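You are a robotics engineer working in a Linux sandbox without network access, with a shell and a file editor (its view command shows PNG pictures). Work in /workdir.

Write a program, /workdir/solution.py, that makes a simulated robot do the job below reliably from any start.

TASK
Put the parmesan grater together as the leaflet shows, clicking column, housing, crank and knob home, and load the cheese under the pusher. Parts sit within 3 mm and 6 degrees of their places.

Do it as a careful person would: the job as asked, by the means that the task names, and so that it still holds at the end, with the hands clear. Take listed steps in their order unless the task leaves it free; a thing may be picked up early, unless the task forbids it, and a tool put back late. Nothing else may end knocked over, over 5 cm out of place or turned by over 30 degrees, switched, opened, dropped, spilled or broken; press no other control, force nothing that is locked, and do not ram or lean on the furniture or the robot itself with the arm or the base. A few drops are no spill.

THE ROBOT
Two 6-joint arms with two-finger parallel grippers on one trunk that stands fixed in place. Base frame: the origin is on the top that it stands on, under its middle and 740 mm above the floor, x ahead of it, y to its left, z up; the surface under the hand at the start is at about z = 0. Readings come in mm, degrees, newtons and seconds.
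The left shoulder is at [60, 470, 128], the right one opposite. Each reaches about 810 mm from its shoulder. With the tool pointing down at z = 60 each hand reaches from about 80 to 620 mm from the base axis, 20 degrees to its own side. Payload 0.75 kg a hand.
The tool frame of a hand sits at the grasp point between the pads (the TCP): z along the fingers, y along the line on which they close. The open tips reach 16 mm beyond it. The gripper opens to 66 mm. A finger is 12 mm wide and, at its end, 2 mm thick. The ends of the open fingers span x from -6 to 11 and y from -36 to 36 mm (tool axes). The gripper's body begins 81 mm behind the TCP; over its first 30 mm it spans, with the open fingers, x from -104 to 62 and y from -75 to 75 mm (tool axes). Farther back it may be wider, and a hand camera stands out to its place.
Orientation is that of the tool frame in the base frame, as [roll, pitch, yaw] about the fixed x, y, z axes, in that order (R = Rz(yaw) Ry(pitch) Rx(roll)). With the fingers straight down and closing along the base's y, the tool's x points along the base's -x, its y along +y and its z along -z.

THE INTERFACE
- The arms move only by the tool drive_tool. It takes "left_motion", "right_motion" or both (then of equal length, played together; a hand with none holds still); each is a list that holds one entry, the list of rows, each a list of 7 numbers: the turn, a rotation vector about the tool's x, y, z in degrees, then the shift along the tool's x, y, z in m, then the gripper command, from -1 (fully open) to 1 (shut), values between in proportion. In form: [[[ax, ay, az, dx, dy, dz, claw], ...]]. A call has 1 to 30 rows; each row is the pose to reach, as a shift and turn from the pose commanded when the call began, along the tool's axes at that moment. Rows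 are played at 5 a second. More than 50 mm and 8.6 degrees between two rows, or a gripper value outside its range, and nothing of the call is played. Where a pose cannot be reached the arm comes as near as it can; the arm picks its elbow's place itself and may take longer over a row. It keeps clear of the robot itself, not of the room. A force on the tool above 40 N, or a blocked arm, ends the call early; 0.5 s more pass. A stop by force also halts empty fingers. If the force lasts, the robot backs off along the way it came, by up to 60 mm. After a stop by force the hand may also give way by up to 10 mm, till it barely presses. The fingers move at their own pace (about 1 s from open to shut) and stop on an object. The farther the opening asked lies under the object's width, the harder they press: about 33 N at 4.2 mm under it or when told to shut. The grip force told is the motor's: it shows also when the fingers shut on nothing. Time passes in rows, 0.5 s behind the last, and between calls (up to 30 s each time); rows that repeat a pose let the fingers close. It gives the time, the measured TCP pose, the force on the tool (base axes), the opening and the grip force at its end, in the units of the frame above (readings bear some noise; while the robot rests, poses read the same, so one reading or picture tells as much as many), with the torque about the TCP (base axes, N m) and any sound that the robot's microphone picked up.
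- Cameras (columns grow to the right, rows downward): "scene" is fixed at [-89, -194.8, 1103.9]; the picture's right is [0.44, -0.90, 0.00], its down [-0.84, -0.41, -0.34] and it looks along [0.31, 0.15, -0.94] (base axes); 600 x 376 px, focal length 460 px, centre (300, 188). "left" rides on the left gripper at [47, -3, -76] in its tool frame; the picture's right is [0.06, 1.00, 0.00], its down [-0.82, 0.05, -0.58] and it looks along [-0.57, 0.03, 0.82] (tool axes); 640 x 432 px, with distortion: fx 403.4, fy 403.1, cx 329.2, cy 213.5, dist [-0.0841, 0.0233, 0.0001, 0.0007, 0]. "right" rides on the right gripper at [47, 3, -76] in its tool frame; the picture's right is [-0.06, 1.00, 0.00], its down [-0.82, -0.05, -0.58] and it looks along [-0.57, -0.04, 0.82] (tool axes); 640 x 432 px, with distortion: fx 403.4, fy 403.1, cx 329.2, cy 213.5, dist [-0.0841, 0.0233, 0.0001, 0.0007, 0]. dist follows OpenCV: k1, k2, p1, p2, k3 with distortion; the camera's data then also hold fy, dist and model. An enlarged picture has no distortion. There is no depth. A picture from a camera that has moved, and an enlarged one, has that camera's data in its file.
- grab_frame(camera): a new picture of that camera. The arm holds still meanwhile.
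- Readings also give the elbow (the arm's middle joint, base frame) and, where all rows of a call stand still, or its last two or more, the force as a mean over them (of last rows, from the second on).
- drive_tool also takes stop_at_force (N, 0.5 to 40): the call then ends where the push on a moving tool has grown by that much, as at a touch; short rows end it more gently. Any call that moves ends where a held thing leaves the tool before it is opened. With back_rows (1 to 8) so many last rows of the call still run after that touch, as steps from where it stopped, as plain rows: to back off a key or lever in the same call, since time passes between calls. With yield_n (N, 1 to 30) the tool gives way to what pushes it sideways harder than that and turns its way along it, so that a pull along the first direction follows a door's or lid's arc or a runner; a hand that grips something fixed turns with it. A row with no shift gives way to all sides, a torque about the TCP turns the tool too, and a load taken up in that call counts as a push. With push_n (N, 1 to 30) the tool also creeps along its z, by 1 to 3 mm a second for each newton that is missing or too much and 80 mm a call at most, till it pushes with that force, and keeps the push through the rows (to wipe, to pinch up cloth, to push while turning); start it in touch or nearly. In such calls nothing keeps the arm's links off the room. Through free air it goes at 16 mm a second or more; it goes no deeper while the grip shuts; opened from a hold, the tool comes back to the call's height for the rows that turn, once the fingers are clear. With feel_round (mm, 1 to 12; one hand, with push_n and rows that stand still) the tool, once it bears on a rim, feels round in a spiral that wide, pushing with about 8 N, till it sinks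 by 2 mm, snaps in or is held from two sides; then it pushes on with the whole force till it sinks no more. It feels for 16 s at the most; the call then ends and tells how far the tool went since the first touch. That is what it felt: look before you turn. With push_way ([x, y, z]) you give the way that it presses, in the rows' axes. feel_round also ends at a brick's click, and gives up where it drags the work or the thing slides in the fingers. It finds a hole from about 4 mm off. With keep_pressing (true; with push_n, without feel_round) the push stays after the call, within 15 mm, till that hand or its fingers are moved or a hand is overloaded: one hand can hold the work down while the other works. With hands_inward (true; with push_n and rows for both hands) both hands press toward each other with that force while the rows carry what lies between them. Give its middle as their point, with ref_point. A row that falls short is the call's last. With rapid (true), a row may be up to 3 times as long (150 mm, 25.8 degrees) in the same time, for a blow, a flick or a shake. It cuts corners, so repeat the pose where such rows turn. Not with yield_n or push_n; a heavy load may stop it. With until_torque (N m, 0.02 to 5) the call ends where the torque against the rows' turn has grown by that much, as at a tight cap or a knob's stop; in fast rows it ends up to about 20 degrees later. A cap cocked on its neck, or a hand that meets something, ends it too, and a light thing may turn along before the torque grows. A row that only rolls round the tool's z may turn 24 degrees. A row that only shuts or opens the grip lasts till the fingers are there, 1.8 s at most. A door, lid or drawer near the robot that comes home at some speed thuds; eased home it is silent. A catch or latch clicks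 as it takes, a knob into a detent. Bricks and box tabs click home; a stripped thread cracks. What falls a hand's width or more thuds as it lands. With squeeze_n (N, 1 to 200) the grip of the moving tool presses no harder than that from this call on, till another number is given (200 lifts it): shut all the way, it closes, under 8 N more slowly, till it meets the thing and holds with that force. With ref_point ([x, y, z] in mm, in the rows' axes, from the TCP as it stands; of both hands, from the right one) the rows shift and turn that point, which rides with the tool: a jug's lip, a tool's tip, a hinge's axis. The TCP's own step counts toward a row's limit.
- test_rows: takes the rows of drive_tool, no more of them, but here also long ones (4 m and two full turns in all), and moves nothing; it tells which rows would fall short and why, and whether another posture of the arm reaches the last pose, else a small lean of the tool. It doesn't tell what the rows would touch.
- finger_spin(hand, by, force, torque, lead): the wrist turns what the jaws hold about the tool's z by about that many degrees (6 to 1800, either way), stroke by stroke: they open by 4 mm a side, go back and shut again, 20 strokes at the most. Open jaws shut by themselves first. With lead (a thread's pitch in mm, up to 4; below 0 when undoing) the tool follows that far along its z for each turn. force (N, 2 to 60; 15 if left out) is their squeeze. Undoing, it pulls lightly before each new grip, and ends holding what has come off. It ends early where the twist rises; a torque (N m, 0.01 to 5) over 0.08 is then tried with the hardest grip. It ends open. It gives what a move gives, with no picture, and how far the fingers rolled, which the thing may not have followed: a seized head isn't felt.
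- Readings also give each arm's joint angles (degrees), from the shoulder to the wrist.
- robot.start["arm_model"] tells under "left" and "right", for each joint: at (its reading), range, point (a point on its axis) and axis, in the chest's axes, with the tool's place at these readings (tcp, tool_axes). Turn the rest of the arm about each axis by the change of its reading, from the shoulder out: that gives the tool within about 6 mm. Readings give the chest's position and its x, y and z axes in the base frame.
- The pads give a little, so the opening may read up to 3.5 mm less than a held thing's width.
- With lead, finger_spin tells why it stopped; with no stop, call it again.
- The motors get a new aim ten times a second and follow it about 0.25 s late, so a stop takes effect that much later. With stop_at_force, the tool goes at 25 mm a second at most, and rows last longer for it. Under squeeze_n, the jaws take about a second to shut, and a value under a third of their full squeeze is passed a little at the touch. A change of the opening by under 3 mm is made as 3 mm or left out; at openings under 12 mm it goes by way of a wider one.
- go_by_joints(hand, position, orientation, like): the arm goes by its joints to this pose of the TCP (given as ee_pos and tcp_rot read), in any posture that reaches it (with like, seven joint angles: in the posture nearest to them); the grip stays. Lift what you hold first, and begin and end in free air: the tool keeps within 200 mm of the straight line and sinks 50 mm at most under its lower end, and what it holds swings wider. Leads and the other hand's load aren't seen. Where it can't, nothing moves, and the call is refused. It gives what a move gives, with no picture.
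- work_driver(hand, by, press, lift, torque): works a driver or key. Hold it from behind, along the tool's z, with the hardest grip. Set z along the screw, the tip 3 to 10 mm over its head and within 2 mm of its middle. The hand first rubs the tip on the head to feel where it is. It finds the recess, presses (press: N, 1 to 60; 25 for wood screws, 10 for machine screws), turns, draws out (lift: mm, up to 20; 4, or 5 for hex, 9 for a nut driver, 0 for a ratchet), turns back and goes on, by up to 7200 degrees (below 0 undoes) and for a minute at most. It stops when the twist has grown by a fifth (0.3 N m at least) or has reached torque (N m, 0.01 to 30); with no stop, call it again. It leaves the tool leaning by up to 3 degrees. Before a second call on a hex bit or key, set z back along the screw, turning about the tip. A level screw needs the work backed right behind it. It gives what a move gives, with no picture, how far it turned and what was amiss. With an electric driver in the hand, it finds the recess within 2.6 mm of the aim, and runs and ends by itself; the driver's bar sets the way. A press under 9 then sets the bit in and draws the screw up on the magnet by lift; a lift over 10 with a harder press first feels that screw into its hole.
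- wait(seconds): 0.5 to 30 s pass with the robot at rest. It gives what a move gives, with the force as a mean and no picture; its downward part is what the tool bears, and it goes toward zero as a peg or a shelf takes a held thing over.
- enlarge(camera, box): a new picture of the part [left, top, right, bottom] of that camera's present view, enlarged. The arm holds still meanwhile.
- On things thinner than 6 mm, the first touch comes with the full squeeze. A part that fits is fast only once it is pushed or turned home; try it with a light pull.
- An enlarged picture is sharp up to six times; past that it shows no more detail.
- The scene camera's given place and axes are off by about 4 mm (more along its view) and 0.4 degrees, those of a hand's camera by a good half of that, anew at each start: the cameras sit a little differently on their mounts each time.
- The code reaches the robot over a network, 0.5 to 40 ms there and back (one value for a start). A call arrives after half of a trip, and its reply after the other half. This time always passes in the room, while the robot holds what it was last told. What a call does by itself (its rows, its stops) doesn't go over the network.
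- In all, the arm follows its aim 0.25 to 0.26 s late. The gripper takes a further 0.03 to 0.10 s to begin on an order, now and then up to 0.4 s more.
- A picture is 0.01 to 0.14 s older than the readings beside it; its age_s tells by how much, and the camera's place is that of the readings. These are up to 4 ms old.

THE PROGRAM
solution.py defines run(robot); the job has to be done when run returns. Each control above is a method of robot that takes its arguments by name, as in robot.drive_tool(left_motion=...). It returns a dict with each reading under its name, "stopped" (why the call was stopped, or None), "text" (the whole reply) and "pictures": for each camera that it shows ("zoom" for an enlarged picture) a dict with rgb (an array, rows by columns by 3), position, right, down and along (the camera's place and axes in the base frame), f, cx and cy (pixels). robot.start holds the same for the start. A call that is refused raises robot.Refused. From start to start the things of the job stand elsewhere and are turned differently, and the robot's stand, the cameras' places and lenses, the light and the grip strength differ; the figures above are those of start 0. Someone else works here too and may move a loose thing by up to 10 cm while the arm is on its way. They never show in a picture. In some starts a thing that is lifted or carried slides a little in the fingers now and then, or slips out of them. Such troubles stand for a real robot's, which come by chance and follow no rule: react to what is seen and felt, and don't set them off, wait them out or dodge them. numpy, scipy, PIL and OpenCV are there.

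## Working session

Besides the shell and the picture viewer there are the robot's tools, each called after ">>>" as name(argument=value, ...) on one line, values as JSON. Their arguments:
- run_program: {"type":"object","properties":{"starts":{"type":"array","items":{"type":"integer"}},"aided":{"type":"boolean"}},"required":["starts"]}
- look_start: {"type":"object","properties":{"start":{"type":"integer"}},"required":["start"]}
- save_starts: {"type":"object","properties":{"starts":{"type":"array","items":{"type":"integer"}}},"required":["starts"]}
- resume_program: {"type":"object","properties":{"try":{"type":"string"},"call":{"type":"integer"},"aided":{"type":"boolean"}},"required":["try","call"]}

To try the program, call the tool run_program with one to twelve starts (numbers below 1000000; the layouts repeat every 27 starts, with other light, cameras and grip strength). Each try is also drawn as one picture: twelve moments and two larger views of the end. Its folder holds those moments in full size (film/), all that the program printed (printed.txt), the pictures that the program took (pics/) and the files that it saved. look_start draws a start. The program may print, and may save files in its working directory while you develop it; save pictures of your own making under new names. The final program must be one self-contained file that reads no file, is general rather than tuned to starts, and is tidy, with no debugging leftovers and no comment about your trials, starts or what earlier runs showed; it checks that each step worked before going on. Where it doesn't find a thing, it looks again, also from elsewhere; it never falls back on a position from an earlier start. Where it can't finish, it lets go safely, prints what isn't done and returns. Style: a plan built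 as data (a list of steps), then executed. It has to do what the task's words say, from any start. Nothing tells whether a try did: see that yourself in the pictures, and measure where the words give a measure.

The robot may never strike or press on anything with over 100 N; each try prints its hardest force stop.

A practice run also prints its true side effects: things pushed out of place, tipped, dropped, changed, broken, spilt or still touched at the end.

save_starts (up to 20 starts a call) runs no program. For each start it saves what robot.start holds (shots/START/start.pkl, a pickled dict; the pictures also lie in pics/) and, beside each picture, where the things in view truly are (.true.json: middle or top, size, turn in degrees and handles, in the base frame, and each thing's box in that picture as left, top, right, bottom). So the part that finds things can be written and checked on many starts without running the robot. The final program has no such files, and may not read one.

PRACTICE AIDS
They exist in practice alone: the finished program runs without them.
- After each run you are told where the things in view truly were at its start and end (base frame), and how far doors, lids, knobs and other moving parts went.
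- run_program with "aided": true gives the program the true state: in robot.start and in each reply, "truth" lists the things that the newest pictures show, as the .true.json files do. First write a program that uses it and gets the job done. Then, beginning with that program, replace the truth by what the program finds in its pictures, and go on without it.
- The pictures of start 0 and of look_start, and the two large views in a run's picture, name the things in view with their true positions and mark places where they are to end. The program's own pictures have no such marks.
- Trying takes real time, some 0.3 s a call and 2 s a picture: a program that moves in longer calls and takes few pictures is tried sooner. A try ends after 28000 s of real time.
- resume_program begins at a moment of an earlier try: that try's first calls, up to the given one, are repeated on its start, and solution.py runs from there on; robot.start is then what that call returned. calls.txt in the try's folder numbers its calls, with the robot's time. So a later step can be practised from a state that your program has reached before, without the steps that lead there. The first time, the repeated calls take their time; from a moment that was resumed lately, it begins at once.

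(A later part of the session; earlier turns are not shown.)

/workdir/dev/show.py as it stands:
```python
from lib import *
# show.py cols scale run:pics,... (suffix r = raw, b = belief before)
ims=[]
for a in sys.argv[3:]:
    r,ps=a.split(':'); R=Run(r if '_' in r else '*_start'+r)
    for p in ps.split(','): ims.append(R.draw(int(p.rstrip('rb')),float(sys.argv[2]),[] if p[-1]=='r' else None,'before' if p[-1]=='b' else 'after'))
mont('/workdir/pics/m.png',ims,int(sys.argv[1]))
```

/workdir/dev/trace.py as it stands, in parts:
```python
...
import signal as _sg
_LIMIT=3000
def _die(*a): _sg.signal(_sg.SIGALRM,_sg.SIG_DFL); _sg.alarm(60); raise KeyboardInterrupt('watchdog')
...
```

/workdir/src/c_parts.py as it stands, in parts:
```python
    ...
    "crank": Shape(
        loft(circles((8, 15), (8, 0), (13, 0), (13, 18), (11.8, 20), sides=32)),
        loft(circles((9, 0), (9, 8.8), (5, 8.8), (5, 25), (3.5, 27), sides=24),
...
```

View /workdir/pics/m.png

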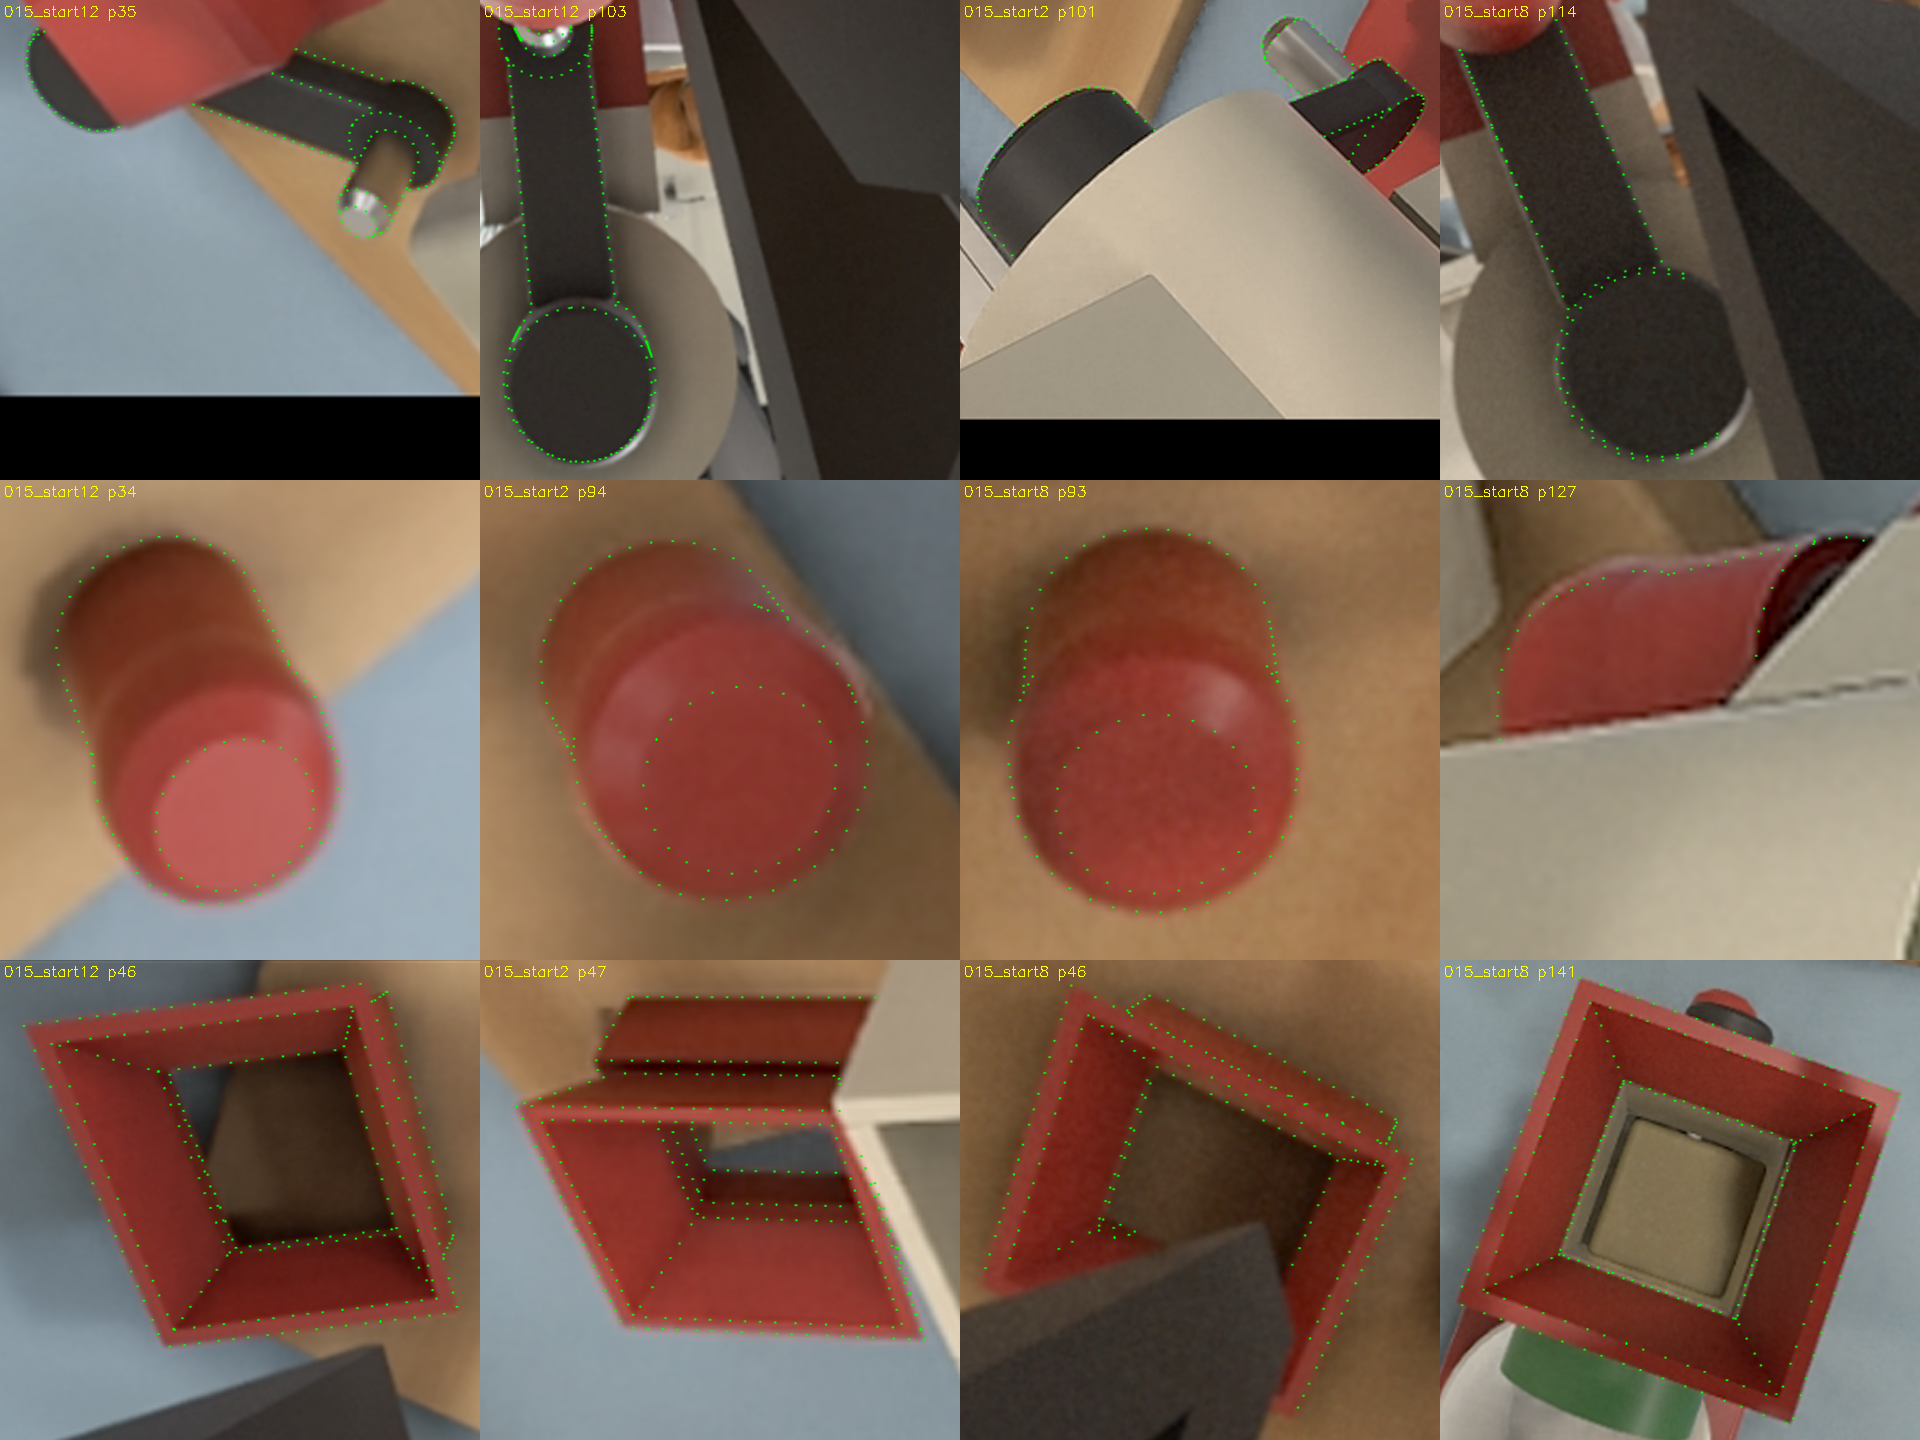

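```bash
cd /workdir; sed -i 's/circles((8, 15), (8, 0), (13, 0)/circles((8.7, 15), (8.7, 0), (13, 0)/' src/c_parts.py; sed -i 's/_LIMIT=3000/_LIMIT=4200/' dev/trace.py; cat src/*.py dev/trace.py > solution.py; python -c "import solution"; df -h /workdir | tail -1
```

```text
/dev/vda        252G  2.8G   79G   4% /
```

>>> run_program(starts=[1,3,5,7,13,14,18,23], aided=true)

```text
start 1: the program ran to its end; ended at 1156 s after 690 calls; force stops 0; side effects: none; picture: runs/016_start1/film.png
truly, at the start (base frame, mm): grater base middle [267.0, -22.0, 19.0], turned -93.0 degrees; cheese bowl middle [366.0, 251.0, 35.0], turned -89.0 degrees; grating drum middle [202.0, 270.0, 46.0], turned -72.0 degrees; grater hopper middle [372.0, -383.0, 28.0], turned 170.0 degrees; parmesan chunk middle [356.0, 333.0, 28.0], turned -138.0 degrees; cheese pusher middle [295.0, -239.0, 45.0], turned 83.0 degrees; grater column middle [163.0, -239.0, 41.0], turned -11.0 degrees; grater housing middle [405.0, -292.0, 71.0], turned 176.0 degrees; grater crank middle [202.0, -380.0, 26.0], turned -83.0 degrees; wide parts board middle [320.0, -290.0, 12.0], turned -90.0 degrees; small parts board middle [294.0, 275.0, 13.0], turned -89.0 degrees; leaflet middle [588.0, -69.0, 133.0], turned -91.0 degrees; roasting pan middle [550.0, 375.0, 12.0], turned -90.0 degrees
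truly, at the end (base frame, mm): grater base middle [269.0, -25.0, 19.0], turned -93.0 degrees; cheese bowl middle [272.0, 20.0, 41.0], turned 74.0 degrees; grating drum middle [267.0, -64.0, 132.0], turned 177.0 degrees; grater hopper middle [305.0, -446.0, 16.0], turned -9.0 degrees; parmesan chunk middle [355.0, 333.0, 28.0], turned -138.0 degrees; cheese pusher middle [304.0, -296.0, 45.0], turned -129.0 degrees; grater column middle [267.0, -67.0, 59.0], turned -93.0 degrees; grater housing middle [267.0, -67.0, 143.0], turned -93.0 degrees; grater crank middle [264.0, -115.0, 103.0], turned 177.0 degrees; grater knob middle [475.0, -369.0, 12.0], turned 85.0 degrees; wide parts board middle [320.0, -290.0, 12.0], turned -90.0 degrees; small parts board middle [294.0, 275.0, 13.0], turned -89.0 degrees; orange t-shirt middle [282.0, 536.0, 32.0], its own corners (two of the hem, then the upper outer ends) [[361.0, 540.0, 1.0], [289.0, 532.0, 1.0], [233.0, 634.0, 1.0], [337.0, 459.0, 1.0]], the middle of its top edge [198.0, 559.0, 5.0], 20% lying open; roasting pan middle [550.0, 375.0, 12.0], turned -90.0 degrees; red napkin middle [298.0, -618.0, 20.0], its own corners [[263.0, -562.0, 1.0], [216.0, -631.0, 3.0], [271.0, -699.0, 16.0], [410.0, -534.0, 24.0]], 24% lying open; leaflet middle [588.0, -69.0, 133.0], turned -91.0 degrees
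knob: the crank is not where it was
knob: the knob is not to be seen in the fingers
knob: the crank is not where it was
knob: there is no way to take hold of the knob
knob: there is no way to take hold of the knob
knob: the crank is not where it was
knob: the crank is not where it was
Not done: knob, hopper, cheese, pusher

start 3: the program ran to its end; ended at 930 s after 639 calls; force stops 0; side effects: none; picture: runs/016_start3/film.png
truly, at the start (base frame, mm): grater base middle [325.0, 74.0, 19.0], turned -93.0 degrees; cheese bowl middle [347.0, 338.0, 35.0], turned -89.0 degrees; grating drum middle [218.0, 333.0, 46.0], turned -69.0 degrees; grater hopper middle [417.0, -288.0, 28.0], turned -101.0 degrees; parmesan chunk middle [207.0, 468.0, 16.0], turned -163.0 degrees; cheese pusher middle [201.0, -108.0, 45.0], turned 13.0 degrees; grater column middle [102.0, -302.0, 15.0], turned -43.0 degrees; grater housing middle [386.0, -108.0, 71.0], turned -41.0 degrees; grater crank middle [228.0, -227.0, 26.0], turned -90.0 degrees; grater knob middle [304.0, -97.0, 29.0], turned 171.0 degrees; wide parts board middle [320.0, -190.0, 12.0], turned -90.0 degrees; small parts board middle [310.0, 340.0, 13.0], turned -88.0 degrees; leaflet middle [609.0, 35.0, 133.0], turned -88.0 degrees
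truly, at the end (base frame, mm): grater base middle [327.0, 73.0, 19.0], turned -93.0 degrees; cheese bowl middle [331.0, 117.0, 41.0], turned -23.0 degrees; grating drum middle [325.0, 35.0, 132.0], turned -3.0 degrees; grater hopper middle [325.0, 32.0, 206.0], turned -93.0 degrees; cheese pusher middle [327.0, 32.0, 220.0], turned -3.0 degrees; grater column middle [325.0, 31.0, 59.0], turned 87.0 degrees; grater housing middle [325.0, 31.0, 143.0], turned -93.0 degrees; grater crank middle [323.0, -17.0, 103.0], turned -3.0 degrees; grater knob middle [324.0, -29.0, 70.0], turned -3.0 degrees; small parts board middle [310.0, 340.0, 13.0], turned -88.0 degrees; red napkin middle [297.0, -518.0, 20.0], its own corners [[263.0, -462.0, 1.0], [216.0, -531.0, 3.0], [271.0, -599.0, 16.0], [409.0, -434.0, 24.0]], 24% lying open; wide parts board middle [320.0, -190.0, 12.0], turned -90.0 degrees; roasting pan middle [550.0, 475.0, 12.0], turned -90.0 degrees; orange t-shirt middle [282.0, 636.0, 32.0], its own corners (two of the hem, then the upper outer ends) [[361.0, 640.0, 1.0], [289.0, 632.0, 1.0], [233.0, 734.0, 1.0], [337.0, 559.0, 1.0]], the middle of its top edge [198.0, 659.0, 5.0], 20% lying open; table caddy middle [547.0, -513.0, 13.0], turned -90.0 degrees
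column: the column is no longer where it was
column: there is no clear way for the right arm
cheese: stopped in row 6 (left hand): the held thing left the tool; the commanded pose is now the measured one
The grater is put together and loaded.

start 5: the program ran to its end; ended at 825 s after 533 calls; force stops 0; side effects: none; picture: runs/016_start5/film.png
truly, at the start (base frame, mm): grater base middle [296.0, -25.0, 19.0], turned -76.0 degrees; cheese bowl middle [392.0, 205.0, 35.0], turned -90.0 degrees; grating drum middle [228.0, 226.0, 46.0], turned -70.0 degrees; grater hopper middle [420.0, -418.0, 23.0], turned -96.0 degrees; parmesan chunk middle [305.0, 366.0, 16.0], turned -135.0 degrees; cheese pusher middle [522.0, -313.0, 19.0], turned 111.0 degrees; grater column middle [138.0, -351.0, 41.0], turned -66.0 degrees; grater housing middle [307.0, -236.0, 71.0], turned -102.0 degrees; grater crank middle [194.0, -252.0, 26.0], turned 102.0 degrees; grater knob middle [270.0, -369.0, 29.0], turned -94.0 degrees; wide parts board middle [320.0, -290.0, 12.0], turned -90.0 degrees; small parts board middle [320.0, 230.0, 13.0], turned -90.0 degrees; leaflet middle [610.0, -52.0, 133.0], turned -89.0 degrees; roasting pan middle [550.0, 375.0, 12.0], turned -90.0 degrees
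truly, at the end (base frame, mm): grater base middle [297.0, -26.0, 19.0], turned -75.0 degrees; cheese bowl middle [286.0, 19.0, 41.0], turned -97.0 degrees; grating drum middle [306.0, -63.0, 132.0], turned 15.0 degrees; grater hopper middle [307.0, -67.0, 206.0], turned 105.0 degrees; parmesan chunk middle [307.0, -65.0, 171.0], turned 15.0 degrees; cheese pusher middle [309.0, -65.0, 220.0], turned 105.0 degrees; grater column middle [307.0, -66.0, 59.0], turned 104.0 degrees; grater housing middle [307.0, -66.0, 143.0], turned -75.0 degrees; grater crank middle [320.0, -113.0, 103.0], turned 15.0 degrees; grater knob middle [324.0, -125.0, 70.0], turned 15.0 degrees; wide parts board middle [320.0, -290.0, 12.0], turned -90.0 degrees; small parts board middle [320.0, 230.0, 13.0], turned -90.0 degrees; orange t-shirt middle [282.0, 536.0, 32.0], its own corners (two of the hem, then the upper outer ends) [[361.0, 540.0, 1.0], [289.0, 532.0, 1.0], [233.0, 634.0, 1.0], [337.0, 459.0, 1.0]], the middle of its top edge [198.0, 559.0, 5.0], 20% lying open; roasting pan middle [550.0, 375.0, 12.0], turned -90.0 degrees; red napkin middle [298.0, -618.0, 20.0], its own corners [[263.0, -562.0, 1.0], [216.0, -631.0, 3.0], [271.0, -699.0, 16.0], [410.0, -534.0, 24.0]], 24% lying open
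The grater is put together and loaded.

start 7: the program ran to its end; ended at 850 s after 558 calls; force stops 0; side effects: none; picture: runs/016_start7/film.png
truly, at the start (base frame, mm): grater base middle [272.0, -38.0, 19.0], turned -86.0 degrees; cheese bowl middle [306.0, 229.0, 35.0], turned -100.0 degrees; grating drum middle [148.0, 278.0, 46.0], turned -83.0 degrees; grater hopper middle [397.0, -391.0, 28.0], turned -136.0 degrees; parmesan chunk middle [324.0, 322.0, 28.0], turned 1.0 degrees; cheese pusher middle [281.0, -301.0, 45.0], turned -174.0 degrees; grater column middle [129.0, -321.0, 41.0], turned 3.0 degrees; grater housing middle [486.0, -92.0, 34.0], turned 124.0 degrees; grater crank middle [234.0, -383.0, 26.0], turned -138.0 degrees; grater knob middle [454.0, -310.0, 29.0], turned 96.0 degrees; small parts board middle [240.0, 266.0, 13.0], turned -100.0 degrees; wide parts board middle [320.0, -290.0, 12.0], turned -91.0 degrees; leaflet middle [614.0, -17.0, 133.0], turned -89.0 degrees; roasting pan middle [550.0, 375.0, 12.0], turned -90.0 degrees
truly, at the end (base frame, mm): grater base middle [273.0, -39.0, 19.0], turned -86.0 degrees; cheese bowl middle [271.0, 4.0, 41.0], turned -62.0 degrees; grating drum middle [275.0, -76.0, 132.0], turned 4.0 degrees; grater hopper middle [276.0, -81.0, 206.0], turned 4.0 degrees; parmesan chunk middle [277.0, -82.0, 171.0], turned 94.0 degrees; cheese pusher middle [278.0, -81.0, 220.0], turned 4.0 degrees; grater column middle [276.0, -81.0, 59.0], turned 94.0 degrees; grater housing middle [276.0, -81.0, 143.0], turned -86.0 degrees; grater crank middle [279.0, -128.0, 103.0], turned -176.0 degrees; grater knob middle [279.0, -141.0, 70.0], turned -176.0 degrees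; wide parts board middle [320.0, -290.0, 12.0], turned -91.0 degrees; small parts board middle [240.0, 266.0, 13.0], turned -100.0 degrees; orange t-shirt middle [282.0, 536.0, 32.0], its own corners (two of the hem, then the upper outer ends) [[361.0, 540.0, 1.0], [289.0, 532.0, 1.0], [233.0, 634.0, 1.0], [337.0, 459.0, 1.0]], the middle of its top edge [198.0, 559.0, 5.0], 20% lying open; roasting pan middle [550.0, 375.0, 12.0], turned -90.0 degrees; red napkin middle [297.0, -618.0, 20.0], its own corners [[263.0, -562.0, 1.0], [216.0, -631.0, 3.0], [271.0, -699.0, 16.0], [409.0, -534.0, 24.0]], 24% lying open
The grater is put together and loaded.

start 13: the program ran to its end; ended at 1261 s after 747 calls; force stops 0; side effects: none; picture: runs/016_start13/film.png
truly, at the start (base frame, mm): grater base middle [270.0, -27.0, 19.0], turned -102.0 degrees; cheese bowl middle [337.0, 255.0, 35.0], turned -80.0 degrees; grating drum middle [167.0, 250.0, 46.0], turned -70.0 degrees; grater hopper middle [445.0, -357.0, 28.0], turned -84.0 degrees; parmesan chunk middle [240.0, 310.0, 28.0], turned 31.0 degrees; cheese pusher middle [317.0, -197.0, 45.0], turned 92.0 degrees; grater column middle [161.0, -344.0, 41.0], turned -143.0 degrees; grater housing middle [544.0, -273.0, 28.0], turned -57.0 degrees; grater crank middle [143.0, -252.0, 14.0], turned 85.0 degrees; grater knob middle [266.0, -257.0, 29.0], turned -143.0 degrees; wide parts board middle [320.0, -290.0, 12.0], turned -90.0 degrees; small parts board middle [259.0, 252.0, 13.0], turned -91.0 degrees; leaflet middle [615.0, -14.0, 133.0], turned -90.0 degrees
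truly, at the end (base frame, mm): grater base middle [271.0, -28.0, 19.0], turned -102.0 degrees; cheese bowl middle [280.0, 15.0, 41.0], turned -111.0 degrees; grating drum middle [263.0, -66.0, 132.0], turned -13.0 degrees; grater hopper middle [445.0, -357.0, 28.0], turned -84.0 degrees; parmesan chunk middle [240.0, 310.0, 28.0], turned 31.0 degrees; cheese pusher middle [317.0, -197.0, 45.0], turned 92.0 degrees; grater column middle [262.0, -69.0, 59.0], turned -102.0 degrees; grater housing middle [262.0, -69.0, 143.0], turned -102.0 degrees; grater crank middle [254.0, -117.0, 103.0], turned -13.0 degrees; grater knob middle [267.0, -253.0, 29.0], turned -144.0 degrees; wide parts board middle [320.0, -290.0, 12.0], turned -90.0 degrees; small parts board middle [259.0, 252.0, 13.0], turned -91.0 degrees; orange t-shirt middle [282.0, 536.0, 32.0], its own corners (two of the hem, then the upper outer ends) [[361.0, 540.0, 1.0], [289.0, 532.0, 1.0], [233.0, 634.0, 1.0], [337.0, 459.0, 1.0]], the middle of its top edge [198.0, 559.0, 5.0], 20% lying open; roasting pan middle [550.0, 375.0, 12.0], turned -90.0 degrees; red napkin middle [298.0, -618.0, 20.0], its own corners [[263.0, -562.0, 1.0], [216.0, -631.0, 3.0], [271.0, -699.0, 16.0], [410.0, -534.0, 24.0]], 24% lying open
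bowl: the fingers did not close on the bowl as meant
knob: the crank is not where it was
knob: the crank is not where it was
knob: the crank is not where it was
knob: the crank is not where it was
knob: the crank is not where it was
knob: the crank is not where it was
knob: the crank is not where it was
Not done: knob, hopper, cheese, pusher

start 14: the program ran to its end; ended at 820 s after 545 calls; force stops 0; side effects: none; picture: runs/016_start14/film.png
truly, at the start (base frame, mm): grater base middle [278.0, 128.0, 19.0], turned -106.0 degrees; cheese bowl middle [395.0, 483.0, 35.0], turned -13.0 degrees; grating drum middle [214.0, 397.0, 46.0], turned -73.0 degrees; grater hopper middle [423.0, -266.0, 25.0], turned -127.0 degrees; parmesan chunk middle [316.0, 344.0, 28.0], turned -16.0 degrees; cheese pusher middle [343.0, -180.0, 45.0], turned 180.0 degrees; grater column middle [179.0, -116.0, 53.0], turned 143.0 degrees; grater housing middle [420.0, -63.0, 71.0], turned 144.0 degrees; grater crank middle [145.0, -198.0, 20.0], turned 34.0 degrees; grater knob middle [333.0, -251.0, 29.0], turned -115.0 degrees; red napkin middle [297.0, -468.0, 20.0], its own corners [[263.0, -412.0, 1.0], [216.0, -481.0, 3.0], [271.0, -549.0, 16.0], [409.0, -384.0, 24.0]], 24% lying open; small parts board middle [306.0, 396.0, 13.0], turned -93.0 degrees; roasting pan middle [550.0, 525.0, 12.0], turned -90.0 degrees; orange t-shirt middle [282.0, 686.0, 32.0], its own corners (two of the hem, then the upper outer ends) [[361.0, 690.0, 1.0], [289.0, 682.0, 1.0], [233.0, 784.0, 1.0], [337.0, 609.0, 1.0]], the middle of its top edge [198.0, 709.0, 5.0], 20% lying open; table caddy middle [547.0, -463.0, 13.0], turned -90.0 degrees
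truly, at the end (base frame, mm): grater base middle [279.0, 129.0, 19.0], turned -106.0 degrees; cheese bowl middle [293.0, 173.0, 41.0], turned -51.0 degrees; grating drum middle [269.0, 93.0, 132.0], turned -16.0 degrees; grater hopper middle [267.0, 89.0, 206.0], turned 74.0 degrees; parmesan chunk middle [269.0, 90.0, 171.0], turned -106.0 degrees; cheese pusher middle [267.0, 89.0, 219.0], turned 164.0 degrees; grater column middle [268.0, 89.0, 59.0], turned -106.0 degrees; grater housing middle [268.0, 89.0, 143.0], turned -106.0 degrees; grater crank middle [255.0, 42.0, 103.0], turned -20.0 degrees; grater knob middle [253.0, 30.0, 70.0], turned -16.0 degrees; small parts board middle [306.0, 395.0, 13.0], turned -93.0 degrees; red napkin middle [297.0, -468.0, 20.0], its own corners [[263.0, -412.0, 1.0], [216.0, -481.0, 3.0], [271.0, -549.0, 16.0], [409.0, -384.0, 24.0]], 24% lying open; wide parts board middle [312.0, -147.0, 12.0], turned -87.0 degrees; table caddy middle [547.0, -463.0, 13.0], turned -90.0 degrees; roasting pan middle [550.0, 525.0, 12.0], turned -90.0 degrees; leaflet middle [597.0, 110.0, 133.0], turned -95.0 degrees
crank: the crank is no longer where it was
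The grater is put together and loaded.

start 18: the program ran to its end; ended at 1074 s after 678 calls; force stops 0; side effects: none; picture: runs/016_start18/film.png
truly, at the start (base frame, mm): grater base middle [321.0, -24.0, 19.0], turned -100.0 degrees; cheese bowl middle [406.0, 245.0, 35.0], turned 5.0 degrees; grating drum middle [228.0, 226.0, 46.0], turned -68.0 degrees; grater hopper middle [371.0, -395.0, 28.0], turned -64.0 degrees; parmesan chunk middle [240.0, 367.0, 16.0], turned -102.0 degrees; cheese pusher middle [311.0, -244.0, 45.0], turned -154.0 degrees; grater column middle [149.0, -220.0, 41.0], turned -127.0 degrees; grater housing middle [582.0, -267.0, 29.0], turned 102.0 degrees; grater crank middle [148.0, -304.0, 20.0], turned 22.0 degrees; grater knob middle [448.0, -397.0, 29.0], turned -28.0 degrees; small parts board middle [320.0, 230.0, 13.0], turned -90.0 degrees; wide parts board middle [320.0, -290.0, 12.0], turned -90.0 degrees; leaflet middle [597.0, -26.0, 133.0], turned -86.0 degrees; roasting pan middle [550.0, 375.0, 12.0], turned -90.0 degrees
truly, at the end (base frame, mm): grater base middle [322.0, -24.0, 19.0], turned -100.0 degrees; cheese bowl middle [330.0, 19.0, 41.0], turned 110.0 degrees; grating drum middle [315.0, -61.0, 132.0], turned 170.0 degrees; grater hopper middle [315.0, -65.0, 206.0], turned -100.0 degrees; cheese pusher middle [316.0, -65.0, 220.0], turned -100.0 degrees; grater column middle [315.0, -66.0, 59.0], turned -100.0 degrees; grater housing middle [315.0, -66.0, 143.0], turned -100.0 degrees; grater crank middle [306.0, -112.0, 103.0], turned 168.0 degrees; grater knob middle [304.0, -125.0, 70.0], turned -10.0 degrees; wide parts board middle [320.0, -290.0, 12.0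], turned -90.0 degrees; small parts board middle [320.0, 230.0, 13.0], turned -90.0 degrees; orange t-shirt middle [282.0, 536.0, 32.0], its own corners (two of the hem, then the upper outer ends) [[361.0, 540.0, 1.0], [289.0, 532.0, 1.0], [233.0, 634.0, 1.0], [337.0, 459.0, 1.0]], the middle of its top edge [198.0, 559.0, 5.0], 20% lying open; roasting pan middle [550.0, 375.0, 12.0], turned -90.0 degrees; red napkin middle [298.0, -618.0, 20.0], its own corners [[263.0, -562.0, 1.0], [216.0, -631.0, 3.0], [271.0, -699.0, 16.0], [410.0, -534.0, 24.0]], 24% lying open
bowl: the fingers did not close on the bowl as meant
knob: the crank is not where it was
pusher: the pusher is no longer where it was
The grater is put together and loaded.

start 23: the program ran to its end; ended at 428 s after 231 calls; force stops 0; side effects: none; picture: runs/016_start23/film.png
truly, at the start (base frame, mm): grater base middle [279.0, 82.0, 19.0], turned -94.0 degrees; cheese bowl middle [362.0, 345.0, 35.0], turned 69.0 degrees; grating drum middle [228.0, 326.0, 46.0], turned -74.0 degrees; grater hopper middle [458.0, -304.0, 22.0], turned -45.0 degrees; parmesan chunk middle [198.0, 423.0, 28.0], turned 129.0 degrees; cheese pusher middle [379.0, -101.0, 45.0], turned 73.0 degrees; grater column middle [213.0, -250.0, 53.0], turned -27.0 degrees; grater housing middle [510.0, -99.0, 55.0], turned 93.0 degrees; grater crank middle [136.0, -241.0, 14.0], turned -142.0 degrees; grater knob middle [344.0, -248.0, 29.0], turned -15.0 degrees; small parts board middle [320.0, 330.0, 13.0], turned -90.0 degrees; red napkin middle [297.0, -518.0, 20.0], its own corners [[263.0, -462.0, 1.0], [216.0, -531.0, 3.0], [271.0, -599.0, 16.0], [409.0, -434.0, 24.0]], 24% lying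 open; roasting pan middle [550.0, 475.0, 12.0], turned -90.0 degrees; orange t-shirt middle [282.0, 636.0, 32.0], its own corners (two of the hem, then the upper outer ends) [[361.0, 640.0, 1.0], [289.0, 632.0, 1.0], [233.0, 734.0, 1.0], [337.0, 559.0, 1.0]], the middle of its top edge [198.0, 659.0, 5.0], 20% lying open; table caddy middle [547.0, -513.0, 13.0], turned -90.0 degrees; wide parts board middle [320.0, -190.0, 12.0], turned -90.0 degrees
truly, at the end (base frame, mm): grater base middle [279.0, 82.0, 19.0], turned -94.0 degrees; cheese bowl middle [282.0, 124.0, 41.0], turned 139.0 degrees; grating drum middle [228.0, 326.0, 46.0], turned -66.0 degrees; grater hopper middle [458.0, -304.0, 22.0], turned -45.0 degrees; parmesan chunk middle [198.0, 423.0, 28.0], turned 129.0 degrees; cheese pusher middle [314.0, -147.0, 45.0], turned -10.0 degrees; grater column middle [276.0, 40.0, 59.0], turned -93.0 degrees; grater housing middle [510.0, -99.0, 55.0], turned 93.0 degrees; grater crank middle [136.0, -241.0, 14.0], turned -142.0 degrees; grater knob middle [344.0, -248.0, 29.0], turned -15.0 degrees; small parts board middle [320.0, 330.0, 13.0], turned -90.0 degrees; red napkin middle [297.0, -518.0, 20.0], its own corners [[263.0, -462.0, 1.0], [216.0, -531.0, 3.0], [271.0, -599.0, 16.0], [409.0, -434.0, 24.0]], 24% lying open; wide parts board middle [320.0, -190.0, 12.0], turned -90.0 degrees; orange t-shirt middle [282.0, 636.0, 32.0], its own corners (two of the hem, then the upper outer ends) [[361.0, 640.0, 1.0], [289.0, 632.0, 1.0], [233.0, 734.0, 1.0], [337.0, 559.0, 1.0]], the middle of its top edge [198.0, 659.0, 5.0], 20% lying open; roasting pan middle [550.0, 475.0, 12.0], turned -90.0 degrees; table caddy middle [547.0, -513.0, 13.0],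 turned -90.0 degrees
housing: there is no way to take hold of the housing
housing: there is no way to take hold of the housing
housing: there is no way to take hold of the housing
housing: there is no way to take hold of the housing
housing: there is no way to take hold of the housing
housing: there is no way to take hold of the housing
housing: there is no way to take hold of the housing
Not done: housing, drum, crank, knob, hopper, cheese, pusher
```

```bash
cd /workdir; grep -h "grip bowl" runs/016*/trace.txt | cut -c1-100; grep -H "cpu" runs/016*/trace.txt; for s in 1 13 18; do grep -B7 -m2 "MISHAP the crank is not" runs/016_start$s/trace.txt | cut -c1-150; done
```

```text
61 p26 127s grip bowl left opening 4.2 3 [ 24.  14. 107.  10.  63. -14.]
61 p26 129s grip bowl left opening 4.9 3 [45. 19. 99. -6. 72. 59.]
79 p32 158s grip bowl left opening 4.0 3 [ 51.   4. 122. -13.  53.  -3.]
61 p26 126s grip bowl left opening 3.4 3 [  4.  -7. 135.  -6.  44. -54.]
62 p26 130s grip bowl left opening 5.2 3 [ 43.  21.  96. -12.  69.  16.]
81 p32 158s grip bowl left opening 4.4 3 [20. 19. 99. 15. 66. -7.]
62 p26 124s grip bowl left opening 4.6 3 [  9.  11. 111.  12.  66. -43.]
60 p26 120s grip bowl left opening 4.4 3 [  12.   -8.  136.   14.   45. -152.]
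67 p26 141s grip bowl left opening 4.6 3 [ 48.  15. 105.  -9.  59.  -8.]
62 p26 127s grip bowl left opening 3.3 3 [  39.   -7.  135.    7.   40. -129.]
runs/016_start1/trace.txt:690 p172 1156s cpu 169.14
runs/016_start13/trace.txt:747 p193 1261s cpu 144.4
runs/016_start14/trace.txt:545 p149 820s cpu 106.72
runs/016_start18/trace.txt:678 p179 1074s cpu 149.67
runs/016_start23/trace.txt:231 p77 428s cpu 80.3
runs/016_start3/trace.txt:639 p160 930s cpu 114.99
runs/016_start5/trace.txt:533 p142 824s cpu 106.78
runs/016_start7/trace.txt:558 p148 850s cpu 110.48
372 p101 583s track p101 left drum True [0.95 0.73 0.99] [0.07 2.04 1.27]
373 p101 584s settle left [-1.77  0.69 -0.87 -0.25 -0.39  0.31] lag [-0.01 -0.06  0.01  0.2  -0.2  -0.34]
374 p102 584s track p102 left drum True [0.94 0.84 0.99] [0.05 1.92 0.93]
378 p102 588s settle left [ 0.64 -0.39 -0.45  0.01  0.15 -0.23] lag [ 0.1  -0.01 -0.1   0.09  0.06  0.12]
379 p103 588s track p103 left drum True [0.97 1.   0.99] [-0.05  1.62  0.57]
380 p103 590s grip drum left opening 51.8 52 [ 58.  16.  98.  42.  39. -65.]
381 p104 590s track p104 right knob True HELD [0.86 0.8  0.72] slip [-0.04  0.06 -0.01] [-0.76 -0.11 -0.25] [-0.1  -1.3  -0.04]
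381 p104 590s MISHAP the crank is not where it was watch assemble>fit><genexpr>>insert>watch
--
498 p130 810s track p130 left drum True [0.97 0.82 0.99] [-0.43  2.31  0.85]
501 p130 814s settle left [-0.62 -0.53 -0.46  0.11  0.2   0.1 ] lag [ 0.03 -0.28  0.22  0.22 -0.03 -0.53]
502 p131 814s track p131 left drum True [0.99 1.   0.99] [-0.4   2.    0.42]
503 p131 815s grip drum left opening 51.5 52 [ 58.  16.  98.  42.  40. -65.]
504 p131 816s feed left 2.12 F 0.0 [-0.05 -0.06 -0.   -0.05] []
505 p131 817s feed left 1.99 F 3.0 [-0.05 -0.26 -0.22 -0.13] [-6.82 16.22  0.81]
506 p132 817s track p132 right knob True HELD [0.81 0.75 0.65] slip [0.02 0.01 0.14] [-0.37  0.11 -0.08] [0.06 1.03 0.6 ]
506 p132 817s MISHAP the crank is not where it was watch assemble>fit><genexpr>>insert>watch
407 p113 619s track p113 left drum True [0.95 0.83 0.99] [-0.21  1.16  0.65]
408 p113 620s settle left [-0.99 -0.33 -0.54 -0.1  -0.17  0.1 ] lag [-0.03 -0.06 -0.12  0.45  0.05 -0.24]
409 p114 620s track p114 left drum True [0.94 1.   0.99] [-0.27  0.94  0.46]
410 p114 621s grip drum left opening 51.7 52 [ 55.  17.  96.  49.  43. -74.]
411 p114 622s feed left 2.66 F 0.0 [ 0.   -0.    0.02  0.07] []
412 p114 624s feed left 2.27 F 3.0 [ 0.08 -0.03 -0.07  0.01] [-7.27 18.95  2.04]
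413 p115 624s track p115 right knob True HELD [0.96 0.91 0.85] slip [ 0.02  0.01 -0.07] [-0.08  0.13 -0.  ] [-1.47 -0.92  0.41]
413 p115 624s MISHAP the crank is not where it was watch assemble>fit><genexpr>>insert>watch
--
459 p126 721s track p126 left drum True [0.96 0.84 0.99] [0.34 2.72 0.63]
463 p126 725s settle left [-0.34 -0.04 -1.2  -0.21  0.1   0.17] lag [-0.02 -0.08  0.09  0.06 -0.08 -0.02]
464 p127 725s track p127 left drum True [0.93 1.   0.99] [0.07 2.6  0.41]
465 p127 726s grip drum left opening 51.7 52 [ 55.  17.  96.  49.  43. -75.]
466 p127 727s feed left 2.56 F 0.0 [ 0.05 -0.35 -0.17 -0.11] []
467 p127 728s feed left 2.36 F 3.0 [-0.25 -0.63 -0.33  0.03] [-2.25 12.02  5.48]
468 p128 728s track p128 right knob True HELD [0.92 0.88 0.83] slip [ 0.02 -0.02 -0.05] [ 0.16 -0.13  0.18] [-2.07  0.36  0.47]
468 p128 728s MISHAP the crank is not where it was watch assemble>fit><genexpr>>insert>watch
446 p122 679s track p122 left drum True [0.93 0.84 0.99] [0.98 0.77 0.87]
448 p122 681s settle left [ 0.19  0.56 -0.18 -0.22  0.09  0.01] lag [-0.01  0.03 -0.11  0.14 -0.21 -0.21]
449 p123 681s track p123 left drum True [0.95 1.   0.99] [0.76 0.33 0.55]
450 p123 682s grip drum left opening 51.4 52 [ 48.  23.  86.  48.  53. -75.]
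451 p123 683s feed left 2.11 F 0.0 [0.13 0.27 0.18 0.  ] []
452 p123 684s feed left 2.11 F 3.0 [ 0.26  0.35  0.23 -0.08] [-5.05 12.56  2.41]
453 p124 684s track p124 right knob True HELD [0.92 0.86 0.81] slip [ 0.01  0.01 -0.06] [ 0.   -0.22 -0.02] [-0.79 -0.47 -0.57]
453 p124 684s MISHAP the crank is not where it was watch assemble>fit><genexpr>>insert>watch
```

```bash
cd /workdir; for s in 1 13 18 3 5 7 14; do echo $s; awk '/STEP knob/,/STEP hopper/' runs/016_start$s/trace.txt | grep -E "MISHAP|TEXT|hold |regrip|fit |inserted|plumb" | cut -c1-140 | head -$([ $s = 1 ] && echo 30 || echo 4); done; rm -f pics/m.png; python dev/show.py 3 0.7 016_start1:99,100,104 016_start13:127,128,131
```

```text
1
351 p94 536s hold knob right 6.6 [-0.23 -0.13 -0.96] None
365 p98 562s fit knob 3.44 pad [ 0.41 -0.01 24.38] z [ 0.92  0.3  -0.26] y [-0.28  0.95  0.12]
381 p104 590s MISHAP the crank is not where it was watch assemble>fit><genexpr>>insert>watch
409 p107 646s hold knob right 6.91 [-0.2  -0.05 -0.98] None
423 p111 670s MISHAP the knob is not to be seen in the fingers check_grip assemble>fetch>lift>check_grip
442 p114 701s hold knob None inf  hopper
447 p116 713s regrip hopper right 1.96 [ 310. -450.   -0.] up [ 0. -0.  1.]
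475 p122 762s hold knob right 6.16 [-0.22 -0.07 -0.97] None
487 p126 785s fit knob 3.44 pad [-1.25  1.08 25.16] z [-0.8   0.54 -0.26] y [-0.54 -0.84 -0.09]
506 p132 817s MISHAP the crank is not where it was watch assemble>fit><genexpr>>insert>watch
536 p135 877s hold knob None inf  pusher
540 p137 888s regrip pusher right 1.27 [ 310. -300.   12.] up [-0.  0.  1.]
569 p143 936s hold knob None inf  None
569 p143 936s MISHAP there is no way to take hold of the knob fetch assemble>fetch
578 p146 960s hold knob None inf  None
578 p146 960s MISHAP there is no way to take hold of the knob fetch assemble>fetch
586 p149 981s hold knob right 8.49 [ 0.01  0.   -1.  ] None
596 p153 998s fit knob 3.18 pad [ 1.34  1.04 24.41] z [ 0.51  0.86 -0.  ] y [-0.86  0.51 -0.02]
616 p159 1030s MISHAP the crank is not where it was watch assemble>fit><genexpr>>insert>watch
644 p162 1086s hold knob right 3.37 [-0.49 -0.07 -0.87] None
655 p166 1102s fit knob 0.87 pad [-0.11 -0.35 22.82] z [-0.42 -0.76 -0.5 ] y [ 0.87 -0.49  0.01]
670 p172 1122s MISHAP the crank is not where it was watch assemble>fit><genexpr>>insert>watch
13
385 p105 578s hold knob right 3.37 [-0.69  0.51 -0.51] None
397 p109 598s fit knob 1.32 pad [-1.68  0.03 23.36] z [ 0.86 -0.01 -0.51] y [ 0.01  1.   -0.  ]
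413 p115 624s MISHAP the crank is not where it was watch assemble>fit><genexpr>>insert>watch
439 p118 678s hold knob right 3.38 [-0.71  0.49 -0.51] None
18
423 p114 622s hold knob right 4.8 [-0.24 -0.82 -0.51] None
434 p118 642s fit knob 2.7 pad [ 0.11 -0.44 22.59] z [ 0.75 -0.41 -0.51] y [0.48 0.88 0.  ]
453 p124 684s MISHAP the crank is not where it was watch assemble>fit><genexpr>>insert>watch
482 p127 753s hold knob right 7.38 [-0.01 -0.06 -1.  ] None
3
421 p105 611s hold knob right 2.32 [-0.64  0.3  -0.71] None
431 p109 630s fit knob 0.92 pad [-0.38  1.11 22.43] z [-0.18  0.69 -0.71] y [ 0.97  0.25 -0.  ]
472 p116 682s TEXT heard: snap
473 p116 684s inserted knob [ 1.34 -0.7   0.38] -0.07 True
5
319 p87 497s hold knob right 2.04 [-0.26  0.42 -0.87] None
328 p91 510s fit knob 1.06 pad [-0.13  0.34 24.42] z [ 0.49  0.01 -0.87] y [ 0.01 -1.   -0.01]
372 p98 567s TEXT heard: snap
373 p98 570s inserted knob [0.63 2.04 0.05] 0.0 True
7
379 p100 579s hold knob right 2.26 [-0.51  0.49 -0.71] None
388 p104 591s fit knob 0.84 pad [-0.05 -0.14 23.58] z [ 0.   -0.71 -0.71] y [-1.  0. -0.]
425 p111 637s TEXT heard: snap
426 p111 640s inserted knob [ 1.33 -0.33  0.31] 0.34 True
14
359 p98 536s hold knob right 2.88 [-0.05  0.24 -0.97] None
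369 p102 554s fit knob 2.17 pad [ 0.25  0.57 21.28] z [ 0.1   0.21 -0.97] y [ 0.86 -0.5  -0.01]
402 p109 599s TEXT heard: snap
403 p109 602s inserted knob [ 1.52 -0.73  0.27] -0.28 True
```

View /workdir/pics/m.png

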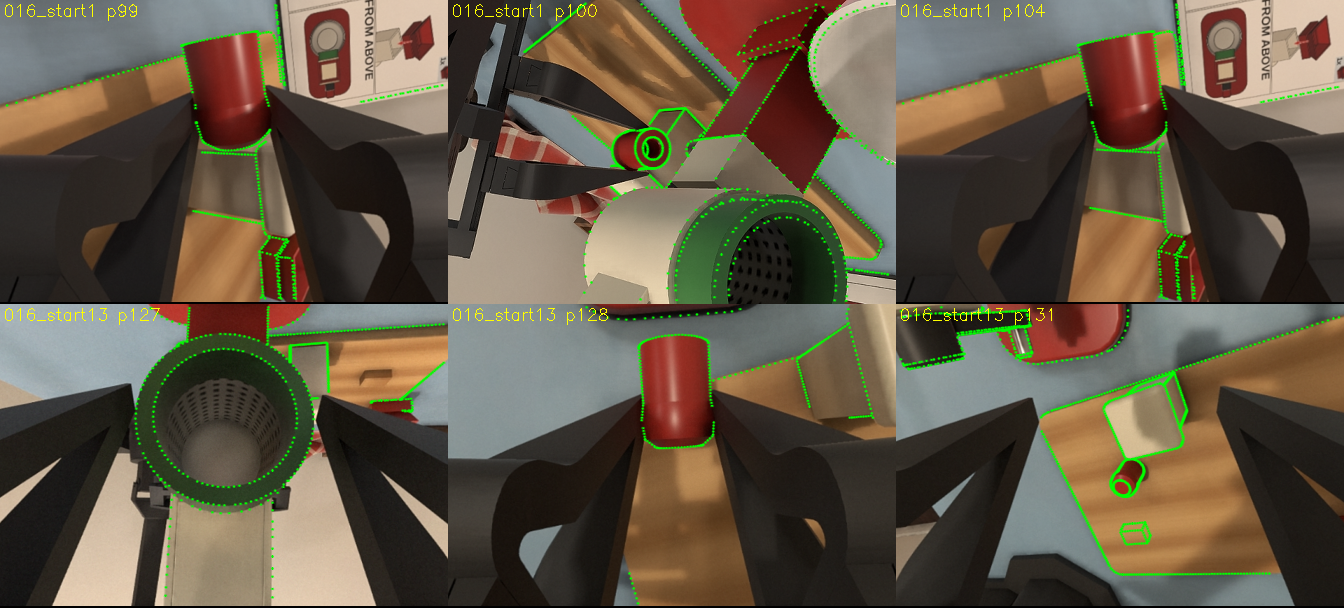

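```bash
cd /workdir; grep -E "find knob|grip knob|p11[01] " runs/016_start1/trace.txt | cut -c1-160; rm -f pics/m.png; python dev/show.py 4 0.6 016_start1:110,111,113,114,134,135,142,143
```

```text
50 p21 82s find knob 0.69 [10, 11, 12, 13, 14, 15, 16, 17, 18, 19, 20, 21] [ 491. -383.   10.] up [-0.26  0.96  0.06] [ 1.32 -1.7  -2.13]
351 p94 536s find knob 0.69 [93, 94] [ 487. -384.   15.] up [-0.93 -0.38  0.02] [-1.77 -3.    2.37]
363 p97 560s grip knob right opening 23.0 24 [11. 35. 80.  2. 79. 10.]
409 p107 646s find knob 0.71 [106, 107] [ 485. -377.   12.] up [ 0.72 -0.69  0.06] [-0.06 -2.33 -0.43]
420 p110 667s track p110 right knob True [0.95 1.   0.99] [-0.05 -2.54 -0.73]
421 p110 668s grip knob right opening 23.0 24 [14. 34. 82. -2. 78.  8.]
423 p111 670s MISHAP the knob is not to be seen in the fingers check_grip assemble>fetch>lift>check_grip
426 p111 674s feed right 18.64 F 0.0 [-1.04 -0.63 -0.13 -0.  ] []
427 p111 674s feed right 12.1 F 0.0 [ 0.17 -0.71 -0.13 -0.08] []
428 p111 675s feed right 7.8 F 0.0 [0.58 0.14 0.02 0.11] []
429 p111 676s feed right 3.78 F 0.0 [-0.43  0.44  0.02  0.24] []
430 p111 677s feed right 2.38 F 0.0 [-0.31  0.15  0.11  0.1 ] []
431 p111 679s feed right 2.38 F 3.0 [-0.21  0.15  0.11  0.09] [ 0.62 -0.76 10.76]
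442 p114 701s find knob 0.69 [113, 114] [ 485. -372.    7.] up [ 0.38 -0.92  0.04] [ 1.88 -1.6  -5.5 ]
475 p122 762s find knob 0.66 [121, 122] [ 482. -371.   13.] up [ 0.87 -0.49  0.03] [-1.71 -0.29  0.69]
485 p125 783s grip knob right opening 23.0 24 [13. 35. 81.  1. 79. -1.]
536 p135 877s find knob 0.7 [134, 135] [ 485. -374.    7.] up [-0.92  0.39 -0.  ] [ 1.23 -2.85 -5.21]
569 p143 936s find knob 0.76 [142, 143] [ 483. -375.    9.] up [ 0.68 -0.74  0.03] [-0.15 -3.28 -3.33]
578 p146 960s find knob 0.75 [145, 146] [ 483. -375.   11.] up [ 0.99 -0.16  0.01] [-0.65 -2.32 -1.77]
586 p149 981s find knob 0.68 [148, 149] [ 483. -374.   11.] up [-0.5  -0.87  0.01] [ 0.35 -1.95 -1.88]
594 p152 996s grip knob right opening 22.7 24 [12. 25. 97.  2. 58.  4.]
644 p162 1086s find knob 0.7 [161, 162] [ 482. -376.   15.] up [0.51 0.86 0.01] [-3.24 -2.24  2.25]
653 p165 1101s grip knob right opening 23.0 24 [12. 45. 65.  4. 99.  4.]
```

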